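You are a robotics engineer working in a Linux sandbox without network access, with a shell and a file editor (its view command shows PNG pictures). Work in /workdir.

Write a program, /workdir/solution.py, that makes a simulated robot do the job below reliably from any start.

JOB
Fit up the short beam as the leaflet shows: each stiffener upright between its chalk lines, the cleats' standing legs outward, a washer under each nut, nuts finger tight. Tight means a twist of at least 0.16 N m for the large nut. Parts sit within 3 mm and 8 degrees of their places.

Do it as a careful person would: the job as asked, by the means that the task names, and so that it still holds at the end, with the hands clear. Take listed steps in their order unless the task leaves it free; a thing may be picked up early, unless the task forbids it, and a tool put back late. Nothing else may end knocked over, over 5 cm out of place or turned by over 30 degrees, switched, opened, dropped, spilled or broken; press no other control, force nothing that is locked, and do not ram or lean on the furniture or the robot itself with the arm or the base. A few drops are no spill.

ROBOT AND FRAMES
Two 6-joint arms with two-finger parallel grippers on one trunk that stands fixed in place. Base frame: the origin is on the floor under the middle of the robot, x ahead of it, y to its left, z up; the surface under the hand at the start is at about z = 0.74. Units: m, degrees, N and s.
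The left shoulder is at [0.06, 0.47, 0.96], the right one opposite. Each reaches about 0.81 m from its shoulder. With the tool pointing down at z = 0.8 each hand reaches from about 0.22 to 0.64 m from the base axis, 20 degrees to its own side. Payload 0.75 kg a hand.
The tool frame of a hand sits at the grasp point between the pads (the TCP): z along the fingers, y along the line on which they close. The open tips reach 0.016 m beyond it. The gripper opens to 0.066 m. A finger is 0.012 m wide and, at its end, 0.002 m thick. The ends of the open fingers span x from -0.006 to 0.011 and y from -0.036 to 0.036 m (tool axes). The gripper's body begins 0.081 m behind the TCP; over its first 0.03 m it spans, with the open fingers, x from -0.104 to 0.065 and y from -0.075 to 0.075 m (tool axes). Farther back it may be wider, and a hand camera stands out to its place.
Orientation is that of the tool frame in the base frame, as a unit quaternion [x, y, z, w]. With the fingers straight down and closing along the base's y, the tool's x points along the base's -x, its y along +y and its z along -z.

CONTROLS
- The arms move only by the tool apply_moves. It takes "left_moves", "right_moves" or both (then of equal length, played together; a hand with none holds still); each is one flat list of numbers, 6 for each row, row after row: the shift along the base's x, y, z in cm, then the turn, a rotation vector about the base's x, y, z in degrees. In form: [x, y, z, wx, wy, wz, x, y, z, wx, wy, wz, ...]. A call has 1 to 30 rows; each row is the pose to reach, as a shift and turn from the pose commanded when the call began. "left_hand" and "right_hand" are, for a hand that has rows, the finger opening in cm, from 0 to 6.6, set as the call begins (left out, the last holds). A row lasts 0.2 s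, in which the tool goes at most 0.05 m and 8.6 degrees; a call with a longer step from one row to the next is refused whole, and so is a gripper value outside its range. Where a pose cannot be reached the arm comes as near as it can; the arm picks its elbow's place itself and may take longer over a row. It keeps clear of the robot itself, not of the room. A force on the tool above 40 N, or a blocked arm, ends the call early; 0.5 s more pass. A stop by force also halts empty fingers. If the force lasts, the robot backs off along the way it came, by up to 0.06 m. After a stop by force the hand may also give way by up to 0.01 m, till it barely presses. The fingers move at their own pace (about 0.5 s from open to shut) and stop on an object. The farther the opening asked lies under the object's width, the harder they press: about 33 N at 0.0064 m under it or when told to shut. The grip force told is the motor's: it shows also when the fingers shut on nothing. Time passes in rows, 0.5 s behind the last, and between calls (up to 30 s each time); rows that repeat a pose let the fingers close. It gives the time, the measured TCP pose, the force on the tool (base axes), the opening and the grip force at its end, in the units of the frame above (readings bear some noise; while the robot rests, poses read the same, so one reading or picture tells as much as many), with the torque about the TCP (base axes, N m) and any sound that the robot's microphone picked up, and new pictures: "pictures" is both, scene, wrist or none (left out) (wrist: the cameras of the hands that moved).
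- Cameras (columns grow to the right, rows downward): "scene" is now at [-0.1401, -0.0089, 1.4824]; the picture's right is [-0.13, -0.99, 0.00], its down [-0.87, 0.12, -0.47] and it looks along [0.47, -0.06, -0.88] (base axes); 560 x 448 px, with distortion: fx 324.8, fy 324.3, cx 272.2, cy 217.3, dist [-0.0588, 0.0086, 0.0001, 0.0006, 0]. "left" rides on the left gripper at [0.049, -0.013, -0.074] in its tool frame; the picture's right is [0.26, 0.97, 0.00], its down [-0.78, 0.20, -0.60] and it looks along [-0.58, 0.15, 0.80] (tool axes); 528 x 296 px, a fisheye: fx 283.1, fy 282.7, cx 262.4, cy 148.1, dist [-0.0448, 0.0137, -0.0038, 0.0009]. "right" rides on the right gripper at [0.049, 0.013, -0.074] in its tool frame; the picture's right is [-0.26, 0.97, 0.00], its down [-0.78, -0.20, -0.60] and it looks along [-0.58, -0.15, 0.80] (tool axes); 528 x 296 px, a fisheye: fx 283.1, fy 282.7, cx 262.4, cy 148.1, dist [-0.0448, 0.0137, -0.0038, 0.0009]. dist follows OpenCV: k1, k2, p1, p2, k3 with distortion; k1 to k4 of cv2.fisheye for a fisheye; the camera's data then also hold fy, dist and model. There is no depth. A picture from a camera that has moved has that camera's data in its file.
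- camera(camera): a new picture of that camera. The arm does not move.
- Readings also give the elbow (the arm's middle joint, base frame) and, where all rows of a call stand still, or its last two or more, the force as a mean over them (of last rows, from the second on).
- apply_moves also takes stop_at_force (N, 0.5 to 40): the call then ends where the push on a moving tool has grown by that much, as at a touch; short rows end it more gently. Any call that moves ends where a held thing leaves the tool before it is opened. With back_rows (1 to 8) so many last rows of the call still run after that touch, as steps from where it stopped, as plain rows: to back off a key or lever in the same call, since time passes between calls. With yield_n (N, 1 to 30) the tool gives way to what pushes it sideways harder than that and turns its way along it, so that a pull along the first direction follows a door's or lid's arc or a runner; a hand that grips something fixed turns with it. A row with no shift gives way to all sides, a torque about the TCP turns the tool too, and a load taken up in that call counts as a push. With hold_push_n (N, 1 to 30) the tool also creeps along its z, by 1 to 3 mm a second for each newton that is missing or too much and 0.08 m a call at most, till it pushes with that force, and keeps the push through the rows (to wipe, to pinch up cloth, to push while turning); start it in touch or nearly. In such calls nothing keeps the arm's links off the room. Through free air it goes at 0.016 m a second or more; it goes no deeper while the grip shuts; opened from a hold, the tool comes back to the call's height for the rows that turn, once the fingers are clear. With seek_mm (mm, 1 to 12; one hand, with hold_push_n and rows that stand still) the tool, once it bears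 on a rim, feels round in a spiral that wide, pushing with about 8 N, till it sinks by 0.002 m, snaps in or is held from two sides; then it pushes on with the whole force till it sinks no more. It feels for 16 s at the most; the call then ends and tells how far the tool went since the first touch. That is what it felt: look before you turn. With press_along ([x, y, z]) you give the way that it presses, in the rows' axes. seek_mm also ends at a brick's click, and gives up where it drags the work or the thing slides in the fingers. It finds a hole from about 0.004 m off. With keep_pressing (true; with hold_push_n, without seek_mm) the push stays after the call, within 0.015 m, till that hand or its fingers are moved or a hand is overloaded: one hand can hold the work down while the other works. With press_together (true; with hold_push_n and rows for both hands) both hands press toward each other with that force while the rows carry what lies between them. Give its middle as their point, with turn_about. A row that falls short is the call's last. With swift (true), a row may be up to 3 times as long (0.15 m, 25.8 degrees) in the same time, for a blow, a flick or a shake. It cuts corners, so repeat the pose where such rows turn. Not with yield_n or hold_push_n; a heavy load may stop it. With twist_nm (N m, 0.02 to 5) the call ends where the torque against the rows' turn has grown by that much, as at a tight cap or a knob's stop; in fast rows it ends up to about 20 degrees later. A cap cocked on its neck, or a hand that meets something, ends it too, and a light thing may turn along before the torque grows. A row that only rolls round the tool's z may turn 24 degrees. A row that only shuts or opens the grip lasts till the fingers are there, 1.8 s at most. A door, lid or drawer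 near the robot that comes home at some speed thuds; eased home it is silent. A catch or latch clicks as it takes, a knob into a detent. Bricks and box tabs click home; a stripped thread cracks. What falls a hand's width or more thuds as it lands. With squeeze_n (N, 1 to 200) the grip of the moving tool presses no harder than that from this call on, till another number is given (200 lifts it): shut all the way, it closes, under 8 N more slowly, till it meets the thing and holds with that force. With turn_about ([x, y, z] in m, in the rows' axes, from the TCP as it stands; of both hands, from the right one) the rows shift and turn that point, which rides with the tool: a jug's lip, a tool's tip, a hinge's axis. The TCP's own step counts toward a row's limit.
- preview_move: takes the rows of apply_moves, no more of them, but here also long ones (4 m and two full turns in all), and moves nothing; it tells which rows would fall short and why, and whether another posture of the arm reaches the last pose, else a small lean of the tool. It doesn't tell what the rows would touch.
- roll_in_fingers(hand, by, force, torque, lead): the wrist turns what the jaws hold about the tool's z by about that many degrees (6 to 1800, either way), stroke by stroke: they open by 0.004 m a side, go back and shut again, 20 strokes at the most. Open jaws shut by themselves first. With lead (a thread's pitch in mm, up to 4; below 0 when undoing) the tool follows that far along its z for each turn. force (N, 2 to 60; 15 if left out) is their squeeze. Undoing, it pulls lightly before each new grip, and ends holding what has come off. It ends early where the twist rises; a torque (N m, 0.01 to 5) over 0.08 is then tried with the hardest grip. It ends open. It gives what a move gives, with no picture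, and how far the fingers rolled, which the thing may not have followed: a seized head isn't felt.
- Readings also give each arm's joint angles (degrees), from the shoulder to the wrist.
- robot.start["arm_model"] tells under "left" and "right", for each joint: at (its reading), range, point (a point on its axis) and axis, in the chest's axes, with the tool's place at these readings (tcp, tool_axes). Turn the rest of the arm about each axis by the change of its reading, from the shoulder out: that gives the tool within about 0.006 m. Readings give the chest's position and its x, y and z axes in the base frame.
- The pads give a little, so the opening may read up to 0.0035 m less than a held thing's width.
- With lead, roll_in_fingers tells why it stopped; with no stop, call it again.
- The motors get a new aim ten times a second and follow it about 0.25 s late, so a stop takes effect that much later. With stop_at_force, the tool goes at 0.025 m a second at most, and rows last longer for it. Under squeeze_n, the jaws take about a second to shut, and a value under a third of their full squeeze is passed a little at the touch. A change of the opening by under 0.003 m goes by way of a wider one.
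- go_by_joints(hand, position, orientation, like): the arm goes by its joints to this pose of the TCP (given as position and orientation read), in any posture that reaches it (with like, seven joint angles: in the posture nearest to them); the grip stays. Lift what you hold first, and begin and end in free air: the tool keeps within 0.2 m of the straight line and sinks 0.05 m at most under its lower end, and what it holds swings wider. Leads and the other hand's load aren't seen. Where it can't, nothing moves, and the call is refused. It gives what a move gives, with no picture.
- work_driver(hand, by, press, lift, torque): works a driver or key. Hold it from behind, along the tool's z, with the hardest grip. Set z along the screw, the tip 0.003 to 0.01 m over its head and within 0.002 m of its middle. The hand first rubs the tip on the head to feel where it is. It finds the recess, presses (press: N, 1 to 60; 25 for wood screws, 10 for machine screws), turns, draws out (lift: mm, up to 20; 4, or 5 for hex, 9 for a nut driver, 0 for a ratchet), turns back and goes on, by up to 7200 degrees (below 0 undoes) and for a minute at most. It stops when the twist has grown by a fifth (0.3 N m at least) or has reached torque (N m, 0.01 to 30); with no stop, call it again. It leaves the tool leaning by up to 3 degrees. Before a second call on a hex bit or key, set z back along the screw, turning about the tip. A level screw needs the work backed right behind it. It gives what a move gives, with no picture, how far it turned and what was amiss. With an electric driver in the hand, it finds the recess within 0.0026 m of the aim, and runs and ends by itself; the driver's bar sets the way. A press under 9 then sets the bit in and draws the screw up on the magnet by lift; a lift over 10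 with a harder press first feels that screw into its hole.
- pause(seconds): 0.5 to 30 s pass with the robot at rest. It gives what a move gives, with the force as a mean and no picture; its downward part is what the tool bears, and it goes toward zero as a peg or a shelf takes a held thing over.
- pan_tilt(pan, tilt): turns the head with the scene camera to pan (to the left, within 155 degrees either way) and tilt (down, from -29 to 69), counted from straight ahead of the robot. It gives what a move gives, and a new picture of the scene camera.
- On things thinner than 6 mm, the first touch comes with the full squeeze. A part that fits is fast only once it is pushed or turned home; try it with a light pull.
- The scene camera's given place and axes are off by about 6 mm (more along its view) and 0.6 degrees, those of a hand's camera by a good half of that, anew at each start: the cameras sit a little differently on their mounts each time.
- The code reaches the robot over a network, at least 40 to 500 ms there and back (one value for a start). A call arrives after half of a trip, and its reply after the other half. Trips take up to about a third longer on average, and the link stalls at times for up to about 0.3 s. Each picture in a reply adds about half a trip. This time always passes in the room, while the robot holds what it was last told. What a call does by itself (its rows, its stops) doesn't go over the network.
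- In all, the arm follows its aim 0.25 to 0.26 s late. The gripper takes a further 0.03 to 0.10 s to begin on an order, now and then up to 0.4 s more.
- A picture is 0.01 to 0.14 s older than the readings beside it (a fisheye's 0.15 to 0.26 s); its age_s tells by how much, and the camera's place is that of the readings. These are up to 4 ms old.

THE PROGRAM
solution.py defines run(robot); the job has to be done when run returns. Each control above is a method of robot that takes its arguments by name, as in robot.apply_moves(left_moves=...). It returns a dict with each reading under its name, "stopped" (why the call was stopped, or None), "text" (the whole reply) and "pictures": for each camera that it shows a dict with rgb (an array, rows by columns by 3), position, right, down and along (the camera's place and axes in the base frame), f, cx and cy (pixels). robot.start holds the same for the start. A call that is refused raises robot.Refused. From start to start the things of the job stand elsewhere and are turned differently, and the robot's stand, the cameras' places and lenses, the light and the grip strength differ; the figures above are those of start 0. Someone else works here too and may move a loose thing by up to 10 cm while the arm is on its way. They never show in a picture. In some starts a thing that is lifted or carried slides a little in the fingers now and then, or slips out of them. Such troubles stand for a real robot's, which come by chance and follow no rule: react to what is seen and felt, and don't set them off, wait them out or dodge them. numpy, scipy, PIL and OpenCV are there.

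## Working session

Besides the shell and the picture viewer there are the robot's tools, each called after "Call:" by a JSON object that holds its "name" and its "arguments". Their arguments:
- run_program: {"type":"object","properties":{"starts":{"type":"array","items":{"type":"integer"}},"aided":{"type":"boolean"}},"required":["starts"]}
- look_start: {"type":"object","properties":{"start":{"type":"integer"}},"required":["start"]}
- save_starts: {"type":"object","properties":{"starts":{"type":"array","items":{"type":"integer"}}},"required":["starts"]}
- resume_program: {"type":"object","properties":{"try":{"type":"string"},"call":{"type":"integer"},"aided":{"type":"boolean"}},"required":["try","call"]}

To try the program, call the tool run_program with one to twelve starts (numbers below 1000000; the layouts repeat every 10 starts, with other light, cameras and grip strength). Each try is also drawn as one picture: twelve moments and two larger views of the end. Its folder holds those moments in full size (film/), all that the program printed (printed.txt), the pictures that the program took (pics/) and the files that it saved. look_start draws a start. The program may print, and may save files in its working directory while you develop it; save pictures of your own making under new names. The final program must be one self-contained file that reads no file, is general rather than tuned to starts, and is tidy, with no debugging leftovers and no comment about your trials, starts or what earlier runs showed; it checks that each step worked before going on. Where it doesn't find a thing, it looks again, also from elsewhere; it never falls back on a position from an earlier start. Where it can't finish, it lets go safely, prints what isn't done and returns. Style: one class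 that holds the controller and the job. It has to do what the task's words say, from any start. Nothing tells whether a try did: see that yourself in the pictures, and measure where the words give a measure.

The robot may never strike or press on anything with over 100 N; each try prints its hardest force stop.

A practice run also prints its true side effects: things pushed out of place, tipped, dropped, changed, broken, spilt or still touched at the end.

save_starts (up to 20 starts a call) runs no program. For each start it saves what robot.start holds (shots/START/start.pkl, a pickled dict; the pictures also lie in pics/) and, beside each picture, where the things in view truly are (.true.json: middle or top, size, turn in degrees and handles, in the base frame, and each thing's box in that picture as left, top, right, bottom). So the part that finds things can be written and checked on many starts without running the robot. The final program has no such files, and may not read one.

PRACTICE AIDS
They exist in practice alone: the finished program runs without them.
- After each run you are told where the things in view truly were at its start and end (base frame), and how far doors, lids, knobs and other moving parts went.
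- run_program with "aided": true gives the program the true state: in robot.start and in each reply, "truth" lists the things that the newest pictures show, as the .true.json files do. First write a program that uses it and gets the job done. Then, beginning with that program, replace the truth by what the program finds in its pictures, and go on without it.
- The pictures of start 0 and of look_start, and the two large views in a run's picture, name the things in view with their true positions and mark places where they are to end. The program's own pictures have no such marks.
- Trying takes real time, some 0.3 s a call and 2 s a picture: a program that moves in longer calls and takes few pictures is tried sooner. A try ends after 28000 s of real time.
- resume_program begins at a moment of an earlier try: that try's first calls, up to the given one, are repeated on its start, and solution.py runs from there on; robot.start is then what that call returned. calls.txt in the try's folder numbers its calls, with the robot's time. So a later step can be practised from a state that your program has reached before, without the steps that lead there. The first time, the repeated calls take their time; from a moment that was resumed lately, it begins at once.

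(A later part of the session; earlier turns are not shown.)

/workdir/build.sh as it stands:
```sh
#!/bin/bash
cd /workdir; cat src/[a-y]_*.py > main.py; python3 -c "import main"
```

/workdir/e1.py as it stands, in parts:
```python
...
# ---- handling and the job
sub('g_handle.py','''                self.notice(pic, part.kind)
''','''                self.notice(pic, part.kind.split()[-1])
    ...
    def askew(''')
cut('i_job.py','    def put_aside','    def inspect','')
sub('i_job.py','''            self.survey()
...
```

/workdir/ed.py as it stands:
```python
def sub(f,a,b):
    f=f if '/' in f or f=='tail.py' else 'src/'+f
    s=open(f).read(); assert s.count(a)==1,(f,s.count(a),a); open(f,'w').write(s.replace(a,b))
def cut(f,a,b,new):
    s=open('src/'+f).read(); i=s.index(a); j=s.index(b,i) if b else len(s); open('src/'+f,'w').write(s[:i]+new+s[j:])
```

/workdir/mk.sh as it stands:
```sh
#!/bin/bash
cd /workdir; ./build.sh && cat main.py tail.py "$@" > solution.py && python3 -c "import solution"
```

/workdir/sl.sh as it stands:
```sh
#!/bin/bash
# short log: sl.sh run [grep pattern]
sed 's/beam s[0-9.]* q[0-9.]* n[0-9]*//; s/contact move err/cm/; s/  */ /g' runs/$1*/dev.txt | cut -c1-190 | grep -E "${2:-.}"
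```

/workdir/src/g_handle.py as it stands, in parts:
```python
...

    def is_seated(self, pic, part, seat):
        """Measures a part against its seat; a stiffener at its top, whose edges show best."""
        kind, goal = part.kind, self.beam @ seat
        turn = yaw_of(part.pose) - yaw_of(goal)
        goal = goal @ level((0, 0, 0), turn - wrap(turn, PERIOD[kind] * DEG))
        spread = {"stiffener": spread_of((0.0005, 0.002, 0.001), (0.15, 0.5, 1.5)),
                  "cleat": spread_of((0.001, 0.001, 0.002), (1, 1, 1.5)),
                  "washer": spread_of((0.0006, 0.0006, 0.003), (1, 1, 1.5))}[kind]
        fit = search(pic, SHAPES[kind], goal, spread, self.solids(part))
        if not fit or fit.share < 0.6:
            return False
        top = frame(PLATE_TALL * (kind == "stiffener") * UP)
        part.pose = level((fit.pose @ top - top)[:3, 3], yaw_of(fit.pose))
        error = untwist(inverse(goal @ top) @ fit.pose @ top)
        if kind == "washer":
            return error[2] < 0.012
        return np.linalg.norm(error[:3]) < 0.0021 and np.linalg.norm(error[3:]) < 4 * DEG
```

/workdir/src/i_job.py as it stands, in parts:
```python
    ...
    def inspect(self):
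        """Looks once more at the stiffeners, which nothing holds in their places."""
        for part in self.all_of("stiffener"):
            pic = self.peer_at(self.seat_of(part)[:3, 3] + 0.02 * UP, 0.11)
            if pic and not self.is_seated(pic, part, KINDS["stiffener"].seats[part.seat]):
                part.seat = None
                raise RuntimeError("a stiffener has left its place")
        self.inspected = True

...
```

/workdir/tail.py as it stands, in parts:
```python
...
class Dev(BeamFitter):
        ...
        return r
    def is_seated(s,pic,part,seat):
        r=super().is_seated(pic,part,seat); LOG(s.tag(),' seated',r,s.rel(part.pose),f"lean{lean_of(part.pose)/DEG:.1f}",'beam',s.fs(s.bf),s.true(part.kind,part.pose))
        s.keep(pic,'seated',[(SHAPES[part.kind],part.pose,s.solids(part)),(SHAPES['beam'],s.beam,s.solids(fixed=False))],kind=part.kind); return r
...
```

```bash
cd /workdir && ./mk.sh && nproc && ls runs | tail -20
```

```text
2
007_start23
007_start24
007_start25
007_start26
007_start27
007_start28
007_start29
008_start8
009_start33
010_start33
011_start33
012_start33
013_start30
013_start36
014_start30
015_start30
016_start36
016_start37
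017_start36
018_start36
```

Call:
{"name": "run_program", "arguments": {"starts": [41,44], "aided": true}}

```text
start 41: the program ran to its end; ended at 1188 s after 521 calls; force stops 1, the hardest at 40 N; side effects: none; picture: runs/019_start41/film.png
truly, at the start (base frame, m): stiffener plate middle [0.35, 0.345, 0.762], turned -90.0 degrees; end cleat middle [0.452, 0.301, 0.765], turned 29.0 degrees; stiffener plate middle [0.35, -0.345, 0.762], turned -90.0 degrees; end cleat middle [0.535, -0.289, 0.765], turned 69.0 degrees; thick washer middle [0.32, 0.186, 0.758], turned -90.0 degrees; thick washer middle [0.32, 0.132, 0.758], turned -90.0 degrees; thick washer middle [0.32, 0.078, 0.758], turned -90.0 degrees; thick washer middle [0.32, 0.024, 0.758], turned -90.0 degrees; large nut middle [0.364, -0.045, 0.746], turned 138.0 degrees; large nut middle [0.437, -0.223, 0.746], turned 18.0 degrees; large nut middle [0.379, -0.2, 0.746], turned 13.0 degrees; large nut middle [0.433, -0.307, 0.746], turned 30.0 degrees
truly, at the end (base frame, m): stiffener plate middle [0.495, 0.046, 0.814], turned 0.0 degrees; end cleat middle [0.494, 0.164, 0.82], turned 90.0 degrees; stiffener plate middle [0.494, -0.045, 0.814], turned -180.0 degrees; end cleat middle [0.496, -0.163, 0.82], turned -90.0 degrees; thick washer middle [0.467, 0.151, 0.803], turned -30.0 degrees; thick washer middle [0.523, 0.15, 0.803], turned -62.0 degrees; thick washer middle [0.467, -0.149, 0.803], turned -167.0 degrees; large nut middle [0.523, 0.15, 0.812], turned -155.0 degrees; large nut middle [0.523, -0.15, 0.812], turned 30.0 degrees; large nut middle [0.467, 0.15, 0.812], turned -113.0 degrees; large nut middle [0.467, -0.15, 0.812], turned -154.0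 degrees
The beam is fitted up.

start 44: the program ran to its end; ended at 1662 s after 728 calls; force stops 0; side effects: none; picture: runs/019_start44/film.png
truly, at the start (base frame, m): stiffener plate middle [0.4, 0.345, 0.762], turned -90.0 degrees; end cleat middle [0.637, 0.306, 0.765], turned -43.0 degrees; stiffener plate middle [0.4, -0.345, 0.762], turned -90.0 degrees; end cleat middle [0.605, -0.297, 0.765], turned 125.0 degrees; thick washer middle [0.37, 0.186, 0.758], turned -90.0 degrees; thick washer middle [0.37, 0.132, 0.758], turned -90.0 degrees; thick washer middle [0.37, 0.078, 0.758], turned -90.0 degrees; thick washer middle [0.37, 0.024, 0.758], turned -90.0 degrees; large nut middle [0.447, 0.019, 0.746], turned -14.0 degrees; large nut middle [0.359, -0.055, 0.746], turned 44.0 degrees; large nut middle [0.437, -0.167, 0.746], turned 52.0 degrees; large nut middle [0.47, -0.298, 0.746], turned 29.0 degrees
truly, at the end (base frame, m): stiffener plate middle [0.545, 0.045, 0.814], turned 0.0 degrees; end cleat middle [0.546, 0.161, 0.82], turned 90.0 degrees; stiffener plate middle [0.545, -0.044, 0.814], turned 179.0 degrees; end cleat middle [0.544, -0.163, 0.82], turned -90.0 degrees; thick washer middle [0.517, 0.15, 0.803], turned -69.0 degrees; thick washer middle [0.573, 0.15, 0.803], turned 160.0 degrees; large nut middle [0.573, 0.15, 0.812], turned -18.0 degrees; large nut middle [0.517, 0.15, 0.812], turned 148.0 degrees; large nut middle [0.517, -0.15, 0.812], turned 161.0 degrees; large nut middle [0.573, -0.15, 0.812], turned 113.0 degrees
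Trouble: a stiffener has left its place
The beam is fitted up.
```

```bash
cd /workdir && ./sl.sh 019_start44 'PLAN|PRINT|!|seated|strokes|END' | cut -c1-150; echo; ./sl.sh 019_start41 ' nut |strokes|!' | cut -c1-150
```

```text
17/64s PLAN stiffener [-144.2 345.4 -9. ] y-90 -> 0 seat left c1.9 t33 h-90>-0 0s
37/104s seated True [-0.1 44.8 43.7] y0 lean0.0 true [0.545, 0.045] z0.795 y0 t0
37/104s PLAN stiffener [-145.8 -344.9 -9. ] y-91 -> 1 seat right c1.8 t33 h89>-0 0s
57/149s seated True [ -0.1 -45.9 44.1] y-0 lean0.0 true [0.545, -0.046] z0.795 y-180 t0
57/149s PLAN cleat [ 95.5 306.2 -12. ] y-41 -> 0 drag left c5.0 t15 h23>23 0s
68/176s PLAN cleat [ -5.8 364.7 -12.1] y-43 -> 0 relay left c5.0 t50 h47>-90 2s
69/182s PLAN cleat [ 5.6 372.3 -11.8] y-68 -> 0 relay left c3.0 t30 h22>-90 2s
80/208s PLAN cleat [-33.2 400. -12.1] y180 -> 0 seat left c0.2 t10 h90>-0 0s
99/246s seated True [ 0. 161.7 44.5] y90 lean0.0 true [0.546, 0.161] z0.795 y90 t0
99/246s PLAN cleat [ 60.4 -296. -12. ] y128 -> 1 relay right c4.5 t43 h37>90 1s
111/276s PLAN cleat [ -32.9 -399.4 -12.3] y-180 -> 1 seat right c0.2 t10 h-90>-0 0s
127/310s seated True [ -0. -163.1 42.4] y-90 lean0.0 true [0.544, -0.163] z0.795 y-90 t0
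127/310s PLAN washer [-173.8 130.5 4. ] y-90 -> 0 seat left c1.1 t-10 h-50>-160 2s
140/346s seated True [ 27.7 149.9 49.1] y-160 lean0.0 true [0.573, 0.15] z0.801 y161 t0
140/346s PLAN washer [-173.9 184.5 4. ] y-90 -> 1 seat left c0.5 t0 h-30>-0 2s
154/377s seated True [-27.6 149.6 50. ] y-0 lean0.0 true [0.517, 0.15] z0.801 y-69 t0
154/377s PLAN washer [-173.8 22.5 4. ] y-90 -> 2 seat right c0.7 t10 h50>-5 1s
170/413s seated True [ 28. -150.2 50.1] y-10 lean0.0 true [0.573, -0.15] z0.801 y-145 t0
170/413s PLAN washer [-173.8 76.5 4. ] y-90 -> 3 seat right c1.2 t-20 h-90>115 1s
187/449s seated True [ -27.9 -149.6 48.2] y110 lean0.0 true [0.517, -0.149] z0.801 y114 t0
187/449s PLAN nut [-91.9 20.8 -12. ] y-10 -> 0 drag left c4.1 t15 h-0>-0 1s
200/478s PLAN nut [-107.3 45.2 -13. ] y-94 -> 0 seat left c0.3 t10 h-4>26 0s
201/482s PLAN nut [-104.1 45.3 -12.5] y-87 -> 0 seat left c0.3 t10 h3>26 0s
216/512s strokes left t10 [-18. -18. 42. 42.] op0.036 1s
364/855s PLAN nut [-186.5 -55.1 -12. ] y-20 -> 1 seat left c0.3 t20 h-50>71 0s
380/894s strokes left t0 [-197. -197. 128. 128.] op0.036 0s
 !442 stopped in row 2 (left hand): the torque grew by the amount asked; the commanded pose is now the measured one
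446/1032s nut True z0.1 d[-0. 0.1 -0. ] 1 z0.805 y148 t0 | T 8>3:-14!w23
447/1034s PLAN nut [ -74.3 -298.4 -12. ] y20 -> 2 seat right c0.2 t10 h50>93 0s
449/1043s PLAN nut [ -75.5 -297.6 -11.5] y30 -> 2 seat right c0.2 t10 h-0>93 0s
462/1073s strokes right t10 [-45.2 -45.2 23.8 23.8] op0.036 1s
 !620 stopped in row 3 (right hand): the torque grew by the amount asked; the commanded pose is now the measured one
624/1415s nut True z-0.1 d[-0. 0. 0.] 1 z0.805 y113 t0 | T 8>2:-17!w23
625/1417s PLAN nut [-105.8 -167.4 -12. ] y10 -> 3 seat right c0.4 t20 h-20>143 0s
626/1421s PLAN nut [-108.1 -168. -12. ] y-9 -> 3 seat right c0.5 t20 h21>144 0s
642/1457s strokes right t0 [-126.2 -126.2 198.8 198.8] op0.036 0s
 !702 stopped in row 2 (right hand): the torque grew by the amount asked; the commanded pose is now the measured one
706/1592s nut True z-0.2 d[ 0. 0.1 -0.1] 1 z0.805 y161 t0 | T 8>4:-15!w23
710/1607s seated True [ 0.4 45.2 44.2] y0 lean0.0 true [0.545, 0.045] z0.795 y0 t0
712/1616s seated False [ -0.1 -47.4 44.7] y-0 lean0.0 true [0.545, -0.046] z0.795 y-180 t0
PRINT Trouble: a stiffener has left its place
712/1616s PLAN stiffener [ -0.1 -47.4 44.7] y-0 -> 1 seat right c1.4 t36 h-0>-0 0s
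723/1635s seated True [ -0.1 -44.6 43.9] y-1 lean0.0 true [0.545, -0.044] z0.795 y179 t0
725/1646s seated True [ 0.3 45.2 44.2] y0 lean0.0 true [0.545, 0.045] z0.795 y0 t0
727/1657s seated True [ 0.3 -44.7 43.9] y-0 lean0.0 true [0.545, -0.044] z0.795 y179 t0
PRINT The beam is fitted up.
728/1662s END {'stiffener': 0, 'cleat': 0, 'washer': 0, 'nut': 0}

164/390s PLAN nut [-117.6 -200.1 -12. ] y10 -> 0 relay right c1.9 t10 h41>90 2s
175/416s PLAN nut [-224.7 -2.7 -11.2] y-1 -> 1 seat left c0.1 t0 h-90>112 0s
193/466s strokes left t0 [-202.7 -202.7 122.3 122.3] op0.036 0s
197/481s nut True z10.7 d[0.2 0. 0.5] -0 z0.816 y-53 t0 | 315>315:2w23
207/503s nut True z9.1 d[-0.1 -0.1 -0. ] -0 z0.814 y6 t0 | 300>300:2w23
214/518s nut True z7.3 d[ 0.1 0.1 -0.3] -1 z0.812 y67 t0 | 300>299:-1w23
221/533s nut True z5.7 d[-0. -0.1 -0. ] -0 z0.811 y127 t0 | 300>300:2w23
227/547s nut True z4.1 d[-0. -0. -0.] -1 z0.809 y-173 t0 | 301>300:2w23
233/562s nut True z2.4 d[ 0.1 0.1 -0.1] -0 z0.807 y-113 t0 | 300>300:-1w23
238/574s nut True z0.7 d[-0.1 -0.1 0. ] -0 z0.806 y-53 t0 | 300>300:-4w23
249/589s nut True z0.5 d[ 0.1 0. -0. ] 0 z0.805 y-107 t0 | T 8>8:-0w23 8>8:4w23 8>8:4w23 8>7:3w23 8>9:3w23 8>7:5w23 7>7:32w23
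254/596s nut True z0.4 d[ 0.1 0.1 -0.1] 1 z0.805 y-111 t0 | T 8>4:45w23
 !257 stopped in row 2 (left hand): the torque grew by the amount asked; the commanded pose is now the measured one
261/606s nut True z0.4 d[-0. -0. -0.] 0 z0.805 y-113 t0 | T 8>2:-32!w23
262/608s PLAN nut [-132.1 -45.2 -12. ] y20 -> 0 seat left c0.4 t20 h-9>75 0s
284/658s strokes left t0 [-199.1 -199.1 125.9 125.9] op0.036 0s
287/671s nut True z11.3 d[-0.1 -0. 0.7] -1 z0.816 y-6 t0 | 230>229:5w23
295/691s nut True z9.9 d[ 0.2 -0. 0.2] -1 z0.815 y70 t0 | 284>284:-1w23
302/705s nut True z8.3 d[-0. -0. 0.1] 0 z0.813 y130 t0 | 299>299:-0w23
307/718s nut True z6.4 d[-0.1 -0.2 -0.3] -1 z0.811 y-170 t0 | 300>300:-3w23
314/733s nut True z4.7 d[0.1 0.3 0. ] -1 z0.81 y-110 t0 | 300>299:1w23
321/746s nut True z2.8 d[-0.3 -0.1 -0.2] 0 z0.808 y-50 t0 | 300>300:-0w23
327/760s nut True z1.3 d[ 0.2 -0. 0.2] -1 z0.806 y10 t0 | 300>300:0w23
 !330 stopped in row 2 (left hand): the torque grew by the amount asked; the commanded pose is now the measured one
335/774s nut True z0.4 d[ 0. 0.1 -0.1] 4 z0.805 y-155 t0 | 186>165:-6!w23
 !339 stopped in row 2 (left hand): the torque grew by the amount asked; the commanded pose is now the measured one
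343/785s nut True z0.3 d[ 0. 0. -0.] 1 z0.805 y-155 t0 | T 8>0:-10!w23
344/788s PLAN nut [ -56.4 -222.2 -12. ] y0 -> 2 seat right c0.2 t10 h91>155 0s
346/798s PLAN nut [ -57.9 -223.2 -12. ] y19 -> 2 seat right c0.4 t20 h110>132 0s
 !357 stopped in row 5 (right hand): the force on the tool passed its limit at 40 N (the readings are from after the
361/831s strokes right t0 [-125.9 -125.9 199.1 199.1] op0.036 0s
366/846s nut True z11.0 d[0.3 0.3 0.2] 1 z0.816 y-164 t0 | 206>206:16w23
375/868s nut True z9.2 d[-0.1 0.3 -0.1] 1 z0.815 y-96 t0 | 293>292:1w23
383/884s nut True z7.5 d[ 0. -0. -0.] 1 z0.813 y-37 t0 | 302>301:-2w23
390/900s nut True z5.8 d[ 0. 0.1 -0. ] 1 z0.811 y24 t0 | 301>299:3w23
396/914s nut True z4.0 d[-0.1 0.1 -0.1] 0 z0.81 y83 t0 | 302>301:-2w23
401/928s nut True z2.3 d[-0. 0. -0.1] 0 z0.808 y143 t0 | 301>301:-1w23
406/941s nut True z0.6 d[-0. -0.2 -0.1] 1 z0.806 y-157 t0 | 301>300:3w23
433/976s nut True z-0.4 d[ 0. 0.1 -0. ] 0 z0.805 y34 t0 | T 8>7:-1w23 8>8:0w23 8>8:-4w23 8>8:1w23 8>8:-2w23 8>8:-2w23 8>8:4w23 8>7:-0w23 8>8:-2w23 8>8
440/986s nut True z-0.3 d[-0. 0. 0.1] 2 z0.805 y30 t0 | T 8>4:36w23
441/988s PLAN nut [ -60.3 -308.1 -12. ] y20 -> 3 seat right c0.1 t0 h51>-167 0s
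442/995s PLAN nut [ -62.3 -308.3 -12.3] y30 -> 3 seat right c0.1 t0 h1>-167 0s
458/1035s strokes right t0 [-122.5 -122.5 202.5 202.5] op0.036 0s
462/1050s nut True z10.4 d[0.1 0.5 0.3] -1 z0.816 y-93 t0 | 315>315:1w23
470/1071s nut True z8.6 d[-0.2 -0.1 -0.2] 1 z0.814 y-33 t0 | 300>300:2w22
476/1085s nut True z6.9 d[-0. 0.1 -0. ] 1 z0.812 y28 t0 | 301>301:-1w23
482/1099s nut True z5.2 d[-0.2 -0.1 -0. ] -0 z0.811 y87 t0 | 302>301:-4w23
487/1113s nut True z3.6 d[ 0.1 -0. 0. ] 1 z0.809 y147 t0 | 301>300:-2w23
493/1127s nut True z1.8 d[-0.2 0.2 -0.1] 0 z0.807 y-153 t0 | 301>301:-1w23
499/1140s nut True z0.9 d[ 0.4 -0.7 0.5] -0 z0.806 y-66 t0 | 273>273:-5w23
 !503 stopped in row 6 (right hand): the torque grew by the amount asked; the commanded pose is now the measured one
507/1152s nut True z0.0 d[-0.1 0.1 -0.3] 3 z0.805 y-154 t0 | 101>88:-12!w23
 !511 stopped in row 2 (right hand): the torque grew by the amount asked; the commanded pose is now the measured one
515/1163s nut True z-0.1 d[-0.2 0. -0.2] 3 z0.805 y-154 t0 | T 8>0:-3!w23
```

View /workdir/runs/019_start41/film.png

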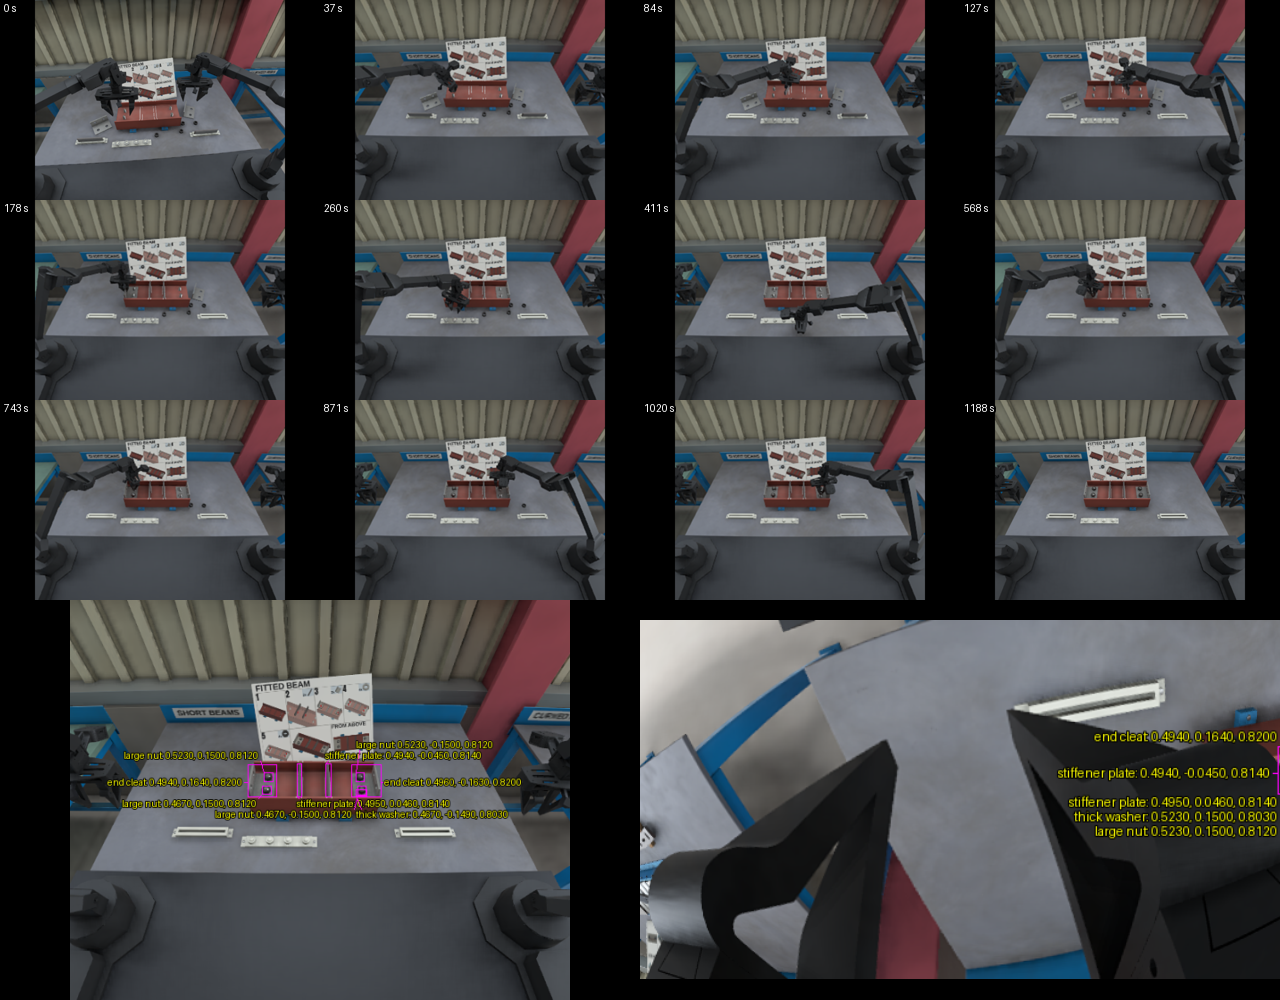

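```bash
cd /workdir && for r in 019_start41 019_start44 007_start20 007_start21 007_start22 007_start23 007_start24 007_start25 007_start26 007_start27 007_start28 007_start29; do echo $r $(ls -l --time-style=full-iso -tr runs/$r/ov 2>/dev/null| sed -n '2p;$p' | awk '{print $7}' | cut -c1-8) $(stat -c %y runs/$r/film.png | cut -c12-19) $(wc -l < runs/$r/calls.txt); done; du -sh runs; df -h /workdir | tail -1; free -g | head -2
```

```text
019_start41 01:26:41 01:39:59 00:00:00 521
019_start44 01:26:40 01:44:48 00:00:00 728
007_start20 00:00:00 3
007_start21 00:00:00 3
007_start22 00:00:00 3
007_start23 00:00:00 3
007_start24 00:00:00 3
007_start25 00:00:00 3
007_start26 00:00:00 3
007_start27 00:00:00 3
007_start28 00:00:00 3
007_start29 00:00:00 3
772M	runs
/dev/vda        252G  2.3G   79G   3% /
               total        used        free      shared  buff/cache   available
Mem:               3           0           3           0           0           3
```

```bash
cd /workdir && cat src/c_vision.py
```

```text
# ---------------------------------------------------------------- pictures and edge fitting

def picture(data):
    u, _, v = np.linalg.svd(np.array([data["right"], data["down"], data["along"]], float).T)
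    rgb = np.asarray(data["rgb"], np.float32)
    return SimpleNamespace(told=frame(data["position"], u @ v), pose=frame(data["position"], u @ v),
                           focal=np.array([data["f"], data.get("fy", data["f"])]),
                           centre=np.array([data["cx"], data["cy"]]), lens=np.array(data["dist"], float),
                           fisheye=data["model"] == "fisheye", rgb=cv2.GaussianBlur(rgb, (0, 0), 0.6),
                           free=np.ones(rgb.shape[:2], np.uint8))


def copied(pic):
    return SimpleNamespace(**{**vars(pic), "free": pic.free.copy()})


def project(pic, points):
    """Pixels of points that are given in the camera's frame."""
    x, y, z = np.moveaxis(np.atleast_2d(points), -1, 0)
    k = pic.lens
    if pic.fisheye:
        radius = np.hypot(x, y) + 1e-12
        angle = np.arctan2(radius, z)
        square = np.minimum(angle ** 2, 2.5)
        scale = angle * (1 + square * (k[0] + square * (k[1] + square * (k[2] + square * k[3])))) / radius
        return np.stack([x * scale, y * scale], -1) * pic.focal + pic.centre
    x, y = x / np.maximum(z, 1e-3), y / np.maximum(z, 1e-3)
    square = np.minimum(x * x + y * y, 3)
    scale = 1 + square * (k[0] + square * (k[1] + square * k[4]))
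    return np.stack([x * scale + 2 * k[2] * x * y + k[3] * (square + 2 * x * x),
                     y * scale + 2 * k[3] * x * y + k[2] * (square + 2 * y * y)], -1) * pic.focal + pic.centre


def pixels_of(pic, points):
    return project(pic, carry(inverse(pic.pose), points))


def points_at(pic, pixels, height):
    """Where the rays through these pixels meet a level plane."""
    matrix = np.array([[pic.focal[0], 0, pic.centre[0]], [0, pic.focal[1], pic.centre[1]], [0, 0, 1]])
    undistort = cv2.fisheye.undistortPoints if pic.fisheye else cv2.undistortPoints
    flat = undistort(np.atleast_2d(pixels).astype(float)[:, None], matrix, pic.lens)[:, 0]
    rays = np.c_[flat, np.ones(len(flat))] @ pic.pose[:3, :3].T
    return pic.pose[:3, 3] + rays * ((height - pic.pose[2, 3]) / np.minimum(rays[:, 2], -1e-3))[:, None]


def sample(image, pixels):
    pixels = pixels.astype(np.float32)
    return cv2.remap(image, pixels[..., 0], pixels[..., 1], cv2.INTER_LINEAR, borderMode=cv2.BORDER_REPLICATE)


def in_view(pic, pixels, border=2):
    size = np.array(pic.free.shape[::-1])
    inside = ((pixels > border) & (pixels < size - 1 - border)).all(-1)
    index = np.where(inside[..., None], pixels + 0.5, 0).astype(int)
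    return inside & (pic.free[index[..., 1], index[..., 0]] > 0)


def cover(pic, points, margin=2):
    """Marks the outline of a convex body, given in the camera's frame, as not to be looked at."""
    points = points[points[:, 2] > 0.002]
    if len(points) > 2:
        outline = cv2.convexHull(np.rint(project(pic, points)).astype(np.int32))
        cv2.fillConvexPoly(pic.free, outline, 0)
        cv2.polylines(pic.free, [outline], True, 0, 2 * margin + 1)


def cover_solids(pic, solids, margin=2):
    for body in solids:
        cover(pic, carry(inverse(pic.pose), wire(body, 0.02)), margin)


def hidden(solids, eye, points, shrink):
    result = np.zeros(len(points), bool)
    for planes in (body.planes for body in solids):
        slope = (points - eye) @ planes[:, :3].T
        cross = -(planes[:, :3] @ eye + planes[:, 3] + shrink) / np.where(np.abs(slope) < 1e-12, 1e-12, slope)
        result |= np.where(slope < 0, cross, 0).max(1) < np.minimum(np.where(slope >= 0, cross, 1).min(1), 1)
    return result


def facing_edges(thing, eye):
    """The edge samples that the thing itself does not hide from an eye in its frame."""
    tables = [thing.edges]
    for foot, top, radius in thing.posts:
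        axis = (top - foot) / np.linalg.norm(top - foot)
        out = eye - foot - axis * ((eye - foot) @ axis)
        share = radius / np.linalg.norm(out)
        if share < 0.7:
            for side in (-1, 1):
                offset = share * (out * share + side * np.cross(axis, out) * np.sqrt(1 - share ** 2))
                tables.append(line(foot + offset, top + offset))
    edges = np.vstack(tables)
    return edges[~hidden(thing.solids, eye, edges[:, :3], 0.0003)]


def seen_edges(pic, thing, pose, blockers):
    edges = facing_edges(thing, (inverse(pose) @ pic.pose)[:3, 3])
    points = carry(pose, edges[:, :3])
    ahead = (points - pic.pose[:3, 3]) @ pic.pose[:3, 2] > 0.01
    return edges[ahead & in_view(pic, pixels_of(pic, points)) & ~hidden(blockers, pic.pose[:3, 3], points, 0.0002)]


def linearise(pic, pose, edges):
    """Pixels, normals and weights of edge samples, and how a twist of the thing moves them across."""
    view = inverse(pic.pose) @ pose
    points = carry(view, edges[:, :3])
    pixels = project(pic, points)
    slope = np.stack([(project(pic, points + 1e-5 * view[:3, i]) - pixels) / 1e-5 for i in range(3)], 2)
    along = np.einsum("nij,nj->ni", slope, edges[:, 3:6])
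    length = np.linalg.norm(along, axis=1) + 1e-9
    normals = np.c_[-along[:, 1], along[:, 0]] / length[:, None]
    across = np.einsum("ni,nij->nj", normals, slope)
    return pixels, normals, edges[:, 7] * np.minimum(length / 5, 1), np.c_[across, np.cross(edges[:, :3], across)]


def edge_peaks(pic, pixels, normals, bright, reach):
    """For each pixel step across each sample: the exact offset of an edge there, and how sure it is."""
    track = pixels[:, None] + np.arange(-reach - 3, reach + 4.0)[None, :, None] * normals[:, None]
    aside = 1.2 * np.c_[normals[:, 1], -normals[:, 0]][:, None]
    colour = sum(sample(pic.rgb, track + k * aside) for k in (-1, 0, 1)) / 3
    step = np.sqrt((((colour[:, 3:-1] - colour[:, 1:-3]) / 2) ** 2).mean(2))
    light = colour[..., 1:].mean(2)
    ridge = np.maximum(2 * light[:, 2:-2] - light[:, :-4] - light[:, 4:], 0) / 4
    strength = np.where(bright[:, None] > 0, ridge, step)
    before, here, after = strength[:, :-2], strength[:, 1:-1], strength[:, 2:]
    known = in_view(pic, track[:, 3:-3], 0)
    peak = (here > before) & (here >= after) & (here > 1.5) & known
    offset = np.arange(-reach, reach + 1) + peak * 0.5 * (before - after) / np.minimum(before - 2 * here + after, -1e-6)
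    return offset, peak * np.minimum(here / 10, 1) ** 0.7, known


def refine(pic, thing, guess, spread, blockers=(), start=None, reaches=(6, 3, 3)):
    """Fits a thing's pose to the picture. The columns of spread are its likely twists from the guess."""
    state = np.zeros(spread.shape[1]) if start is None else start
    for reach in reaches:
        pose = guess @ twist(spread @ state)
        edges = seen_edges(pic, thing, pose, blockers)
        if len(edges) < 6:
            return None
        pixels, normals, weight, slope = linearise(pic, pose, edges)
        offset, sure, _ = edge_peaks(pic, pixels, normals, edges[:, 6], reach)
        effect, step, each = slope @ spread, np.zeros_like(state), np.arange(len(edges))
        for scale in np.geomspace(max(reach / 2, 1), max(reach / 6, 0.6), 5):
            match = sure / (1 + ((offset - (effect @ step)[:, None]) / scale) ** 2) ** 2
            best = each, match.argmax(1)
            trust = weight * match[best] / max(scale, 0.7) ** 2
            step = np.linalg.solve((effect.T * trust) @ effect + np.eye(len(state)),
                                   effect.T @ (trust * offset[best]) - state)
        state = state + step
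    miss = offset[best] - effect @ step
    score = weight @ (sure[best] * np.exp(-0.5 * (miss / 0.8) ** 2))
    return SimpleNamespace(pose=guess @ twist(spread @ state), state=state, info=(slope.T * trust) @ slope,
                           size=weight.sum(), value=score - 0.5 * state @ state, quality=score / weight.sum(),
                           share=weight @ ((np.abs(miss) < 1.2) & (sure[best] > 0)) / weight.sum())


def search(pic, thing, guess, spread, blockers=(), tries=4):
    """Like refine, but first samples the whole spread for the best starting poses."""
    edges = seen_edges(pic, thing, guess, blockers)
    if len(edges) < 6:
        return None
    pixels, normals, weight, slope = linearise(pic, guess, edges)
    effect = slope @ spread
    _, gains, ways = np.linalg.svd(effect * np.sqrt(weight / weight.sum())[:, None], full_matrices=False)
    reach = int(np.clip(3 * np.linalg.norm(effect, axis=1).max(), 4, 70))
    _, sure, known = edge_peaks(pic, pixels, normals, edges[:, 6], reach)
    reward = np.where(known, 3.2 * cv2.GaussianBlur(sure.astype(np.float32), (9, 1), 1.3), 0.15)

    def ranked(states):
        index = np.clip(np.rint(states @ effect.T + reach), 0, 2 * reach).astype(int)
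        return states[np.argsort(0.5 * (states ** 2).sum(1) - reward[np.arange(len(edges)), index] @ weight)]

    random = np.random.default_rng(0)
    states = np.r_[np.zeros((1, len(gains))), random.normal(size=(3000, len(gains))) * 1.2 * (gains > 1)] @ ways
    for jitter in (2, 1, 0.5):
        kept = ranked(states)[:60]
        noise = random.normal(size=(25 * len(kept), len(gains))) * np.minimum(jitter / (gains + 1e-9), 0.5)
        states = np.r_[kept, np.repeat(kept, 25, 0) + noise @ ways]
    states, fits = ranked(states), []
    while len(states) and len(fits) < tries:
        fits.append(refine(pic, thing, guess, spread, blockers, states[0], (5, 3, 3)))
        states = states[((states - states[0]) @ effect.T) ** 2 @ weight > 6 * weight.sum()]
    return max(filter(None, fits), key=lambda fit: fit.value, default=None)


def spread_of(shift, turn):
    """A spread from standard deviations of shift (m) and turn (degrees), each one number or three."""
    return np.diag(np.r_[np.broadcast_to(shift, 3), np.broadcast_to(turn, 3) * DEG])


def edge_field(pic):
    """The edges' directions as doubled angles, so that blurring keeps them; nothing where the picture is covered."""
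    gx, gy = (cv2.Sobel(pic.rgb, cv2.CV_32F, *way, scale=1 / 8) for way in ((1, 0), (0, 1)))
    xx, yy, xy = (gx * gx).mean(2), (gy * gy).mean(2), (gx * gy).mean(2)
    return np.dstack([xx - yy, 2 * xy]) * (pic.free / (xx + yy + 9))[..., None]


def hunt(pic, field, thing, centre, yaws, half):
    """Tries a thing all over a level square round a pose, at each further yaw. Gives (match, pose), best first."""
    distance = np.linalg.norm(centre[:3, 3] - pic.pose[:3, 3])
    step = max(np.ptp(thing.edges[:, :2]) / 50, 1.3 * distance / pic.focal[0], half / 14)
    blur = 0.55 * step * pic.focal[0] / distance
    field = cv2.GaussianBlur(field, (0, 0), blur) * np.hypot(blur, 1)
    shifts = np.array(list(product(np.arange(-(half // step), half // step + 1) * step, repeat=2)), np.float32)
    results = []
    for yaw in yaws:
        pose = frame(centre[:3, 3], rot_z(yaw) @ centre[:3, :3])
        edges = facing_edges(thing, (inverse(pose) @ pic.pose)[:3, 3])
        edges = edges[::len(edges) // 90 + 1]
        pixels, normals, weight, _ = linearise(pic, pose, edges)
        points = carry(pose, edges[:, :3])
        slope = np.array([(pixels_of(pic, points + 0.001 * way) - pixels).ravel() / 0.001 for way in np.eye(3)[:2]])
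        track = (shifts @ slope.astype(np.float32)).reshape(len(shifts), -1, 2) + pixels.astype(np.float32)
        seen = cv2.remap(field, track, None, cv2.INTER_LINEAR).reshape(len(shifts), -1)
        doubled = np.c_[normals[:, 0] ** 2 - normals[:, 1] ** 2, 2 * normals.prod(1)] * weight[:, None]
        match = seen @ doubled.ravel() / weight.sum()
        results.append((match.max(), shifted(pose, np.r_[shifts[match.argmax()], 0])))
    return sorted(results, key=lambda result: -result[0])


def yaws_of(kind, within=180):
    """The turns to try for a thing, close enough that one of them fits its outline."""
    span = min(PERIOD[kind], 2 * within)
    count = int(np.ceil(span / (10 if kind in ("cleat", "washer", "nut", "tipped nut") else 5)))
    return (np.arange(count) - count // 2) * span / count * DEG


def polish(pic, thing, pose, blockers=(), height=0.0006, floors=None):
    """Refines a resting thing's pose from what hunt found. Given floors, it is a stray: on any of them, or askew."""
    if floors is None:
        return search(pic, thing, pose, spread_of((0.002, 0.002, height), (0.2, 0.2, 3)), blockers, tries=2)
    askew = search(pic, thing, pose, spread_of((0.003, 0.003, 0.004), (7, 7, 4)), blockers, tries=3)
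    if not askew:
        return None
    x, y, z = askew.pose[:3, 3]
    flat = polish(pic, thing, level((x, y, floors[np.abs(floors - z).argmin()]), yaw_of(askew.pose)), blockers)
    return flat if flat and flat.value > askew.value - 0.08 * askew.size else askew


def tones(pic, beam):
    """The picture's colours as multiples of the bench's colour."""
    pixels = np.argwhere(pic.free[::4, ::4])[:, ::-1] * 4
    points = points_at(pic, pixels, beam[2, 3] - BEARER)
    near = (np.linalg.norm(points - beam[:3, 3], axis=1) < 0.5) & (np.abs(points[:, 0] - beam[0, 3]) < 0.22)
    colours = pic.rgb[pixels[near, 1], pixels[near, 0]] if near.sum() > 50 else pic.rgb.reshape(-1, 3)
    return pic.rgb / np.maximum(np.median(colours, 0), 1)


def find_bench(pic, beam):
    """The room over the bench as a solid: it spans the large plain patches of the bench's colour."""
    tone = tones(pic, beam)
    plain = (np.abs(tone - 1).max(2) < 0.35) & (np.ptp(tone, axis=2) < 0.15) & (pic.free > 0)
    plain &= np.linalg.norm(edge_field(pic), axis=2) < 0.45
    _, labels, stats, centres = cv2.connectedComponentsWithStats(cv2.erode(plain.astype(np.uint8), np.ones((3, 3))), 4)
    height = beam[2, 3] - BEARER
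    areas = stats[:, 4] * (np.abs(points_at(pic, centres, height) - beam[:3, 3]) < (0.3, 0.5, 1)).all(1)
    large = np.isin(labels, 1 + np.flatnonzero(areas[1:] > 0.3 * areas[1:].max()))
    points = points_at(pic, np.argwhere(cv2.dilate(large.astype(np.uint8), np.ones((5, 5))))[:, ::-1], height)
    return hull(np.r_[points, points + 0.2 * UP])


def keep_to(pic, area):
    """Marks all but the floor of a solid as not to be looked at."""
    points = points_at(pic, np.argwhere(pic.free >= 0)[:, ::-1], area.low[2]) + 0.01 * UP
    pic.free &= (depth_in(area, points) > 0).reshape(pic.free.shape)


def scan(pic, kind, beam, area, height=-BEARER, blockers=(), floors=None):
    """Fits of a thing that rests within an area (a solid), at about this height in the beam's frame; best first."""
    thing, tone = SHAPES[kind], tones(pic, beam).mean(2)
    low, high = TONE.get(kind, (0, np.inf))
    likely = cv2.dilate(((tone > low) & (tone < high)).astype(np.uint8) * pic.free, np.ones((9, 9)))
    field = edge_field(pic) * likely[..., None]
    size, tall = np.ptp(thing.edges[:, :2]), thing.edges[:, 2].max()
    pixels = np.argwhere(np.linalg.norm(field, axis=2) > 0.5)[:, ::-1]
    points = points_at(pic, pixels, beam[2, 3] + height + tall / 2) if len(pixels) else np.zeros((0, 3))
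    points = points[depth_in(area, points) > 0]
    half, found = np.clip(size / 3, 0.012, 0.035), []
    cells, counts = np.unique(np.rint(points[:, :2] / (1.5 * half)), axis=0, return_counts=True)
    for cell, count in sorted(zip(cells.tolist(), counts), key=lambda item: -item[1])[:80]:
        centre = np.r_[np.array(cell) * 1.5 * half, beam[2, 3] + height]
        if count > 0.4 * half * pic.focal[0] / np.linalg.norm(centre - pic.pose[:3, 3]):
            found += hunt(pic, field, thing, level(centre), yaws_of(kind), half)[:3]
    starts = []
    for _, pose in sorted(found, key=lambda result: -result[0]):
        if len(starts) < 24 and sum(apart(pose, other) < size / 3 for other in starts) < 3:
            starts.append(pose)
    fits = (polish(pic, thing, pose, blockers, floors=floors) for pose in starts)
    return sorted(filter(None, fits), key=lambda fit: -fit.value)


def darkness(pic, beam, pose):
    """The brightness of a nut's top against the bench's."""
    top = pixels_of(pic, carry(pose, ring((0, 0, NUT_TALL), 0.01)[:, :3]))
    return np.median(sample(tones(pic, beam).mean(2), top[None]))


def find_leaflet(pic, beam):
    thing = SHAPES["leaflet"]
    found = hunt(pic, edge_field(pic), thing, shifted(beam, (0.23, 0, -BEARER)), yaws_of("leaflet", 30), 0.18)
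    fits = [search(pic, thing, pose, spread_of((0.012, 0.012, 0.0005), (0.05, 0.05, 3))) for _, pose in found[:3]]
    return max((fit for fit in fits if fit and fit.share > 0.8), key=lambda fit: fit.value, default=None)


def find_beam(pic):
    """The beam's fit in a scene picture: it is the largest red patch within the arms' reach."""
    red, green, blue = np.moveaxis(pic.rgb, 2, 0)
    mask = ((red > 1.4 * green) & (green > 0.85 * blue) & (red > 50)).astype(np.uint8)
    mask = cv2.morphologyEx(cv2.morphologyEx(mask, cv2.MORPH_CLOSE, np.ones((3, 3))), cv2.MORPH_OPEN, np.ones((7, 7)))
    _, _, stats, centres = cv2.connectedComponentsWithStats(mask)
    patches = [(area, point) for area, point in zip(stats[1:, 4], points_at(pic, centres, BENCH_Z + 0.06)[1:])
               if 0.25 < point[0] < 0.85 and abs(point[1]) < 0.5]
    if not patches:
        return None
    x, y, _ = max(patches, key=lambda patch: patch[0])[1]
    found = hunt(pic, edge_field(pic), SHAPES["beam"], level((x, y, BENCH_Z + BEARER)), yaws_of("beam"), 0.04)
    fits = [search(pic, SHAPES["beam"], pose, spread_of((0.008, 0.008, 0.001), (0.1, 0.1, 2))) for _, pose in found[:2]]
    return max((fit for fit in fits if fit and fit.share > 0.6), key=lambda fit: fit.value, default=None)
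```

```bash
cd /workdir && python3 - <<'E'
from ed import *
sub('g_handle.py','def is_seated(self, pic, part, seat):','def is_seated(self, pic, part, seat, within=0.002):')
sub('g_handle.py','np.linalg.norm(error[:3]) < 0.0021 and','np.linalg.norm(error[:3]) < within and')
sub('i_job.py','''KINDS["stiffener"].seats[part.seat]):
''','''KINDS["stiffener"].seats[part.seat], 0.003):
''')
sub('tail.py','''def is_seated(s,pic,part,seat):
        r=super().is_seated(pic,part,seat)''','''def is_seated(s,pic,part,seat,*a):
        r=super().is_seated(pic,part,seat,*a)''')
E
./mk.sh
```

```text
(no output)
```

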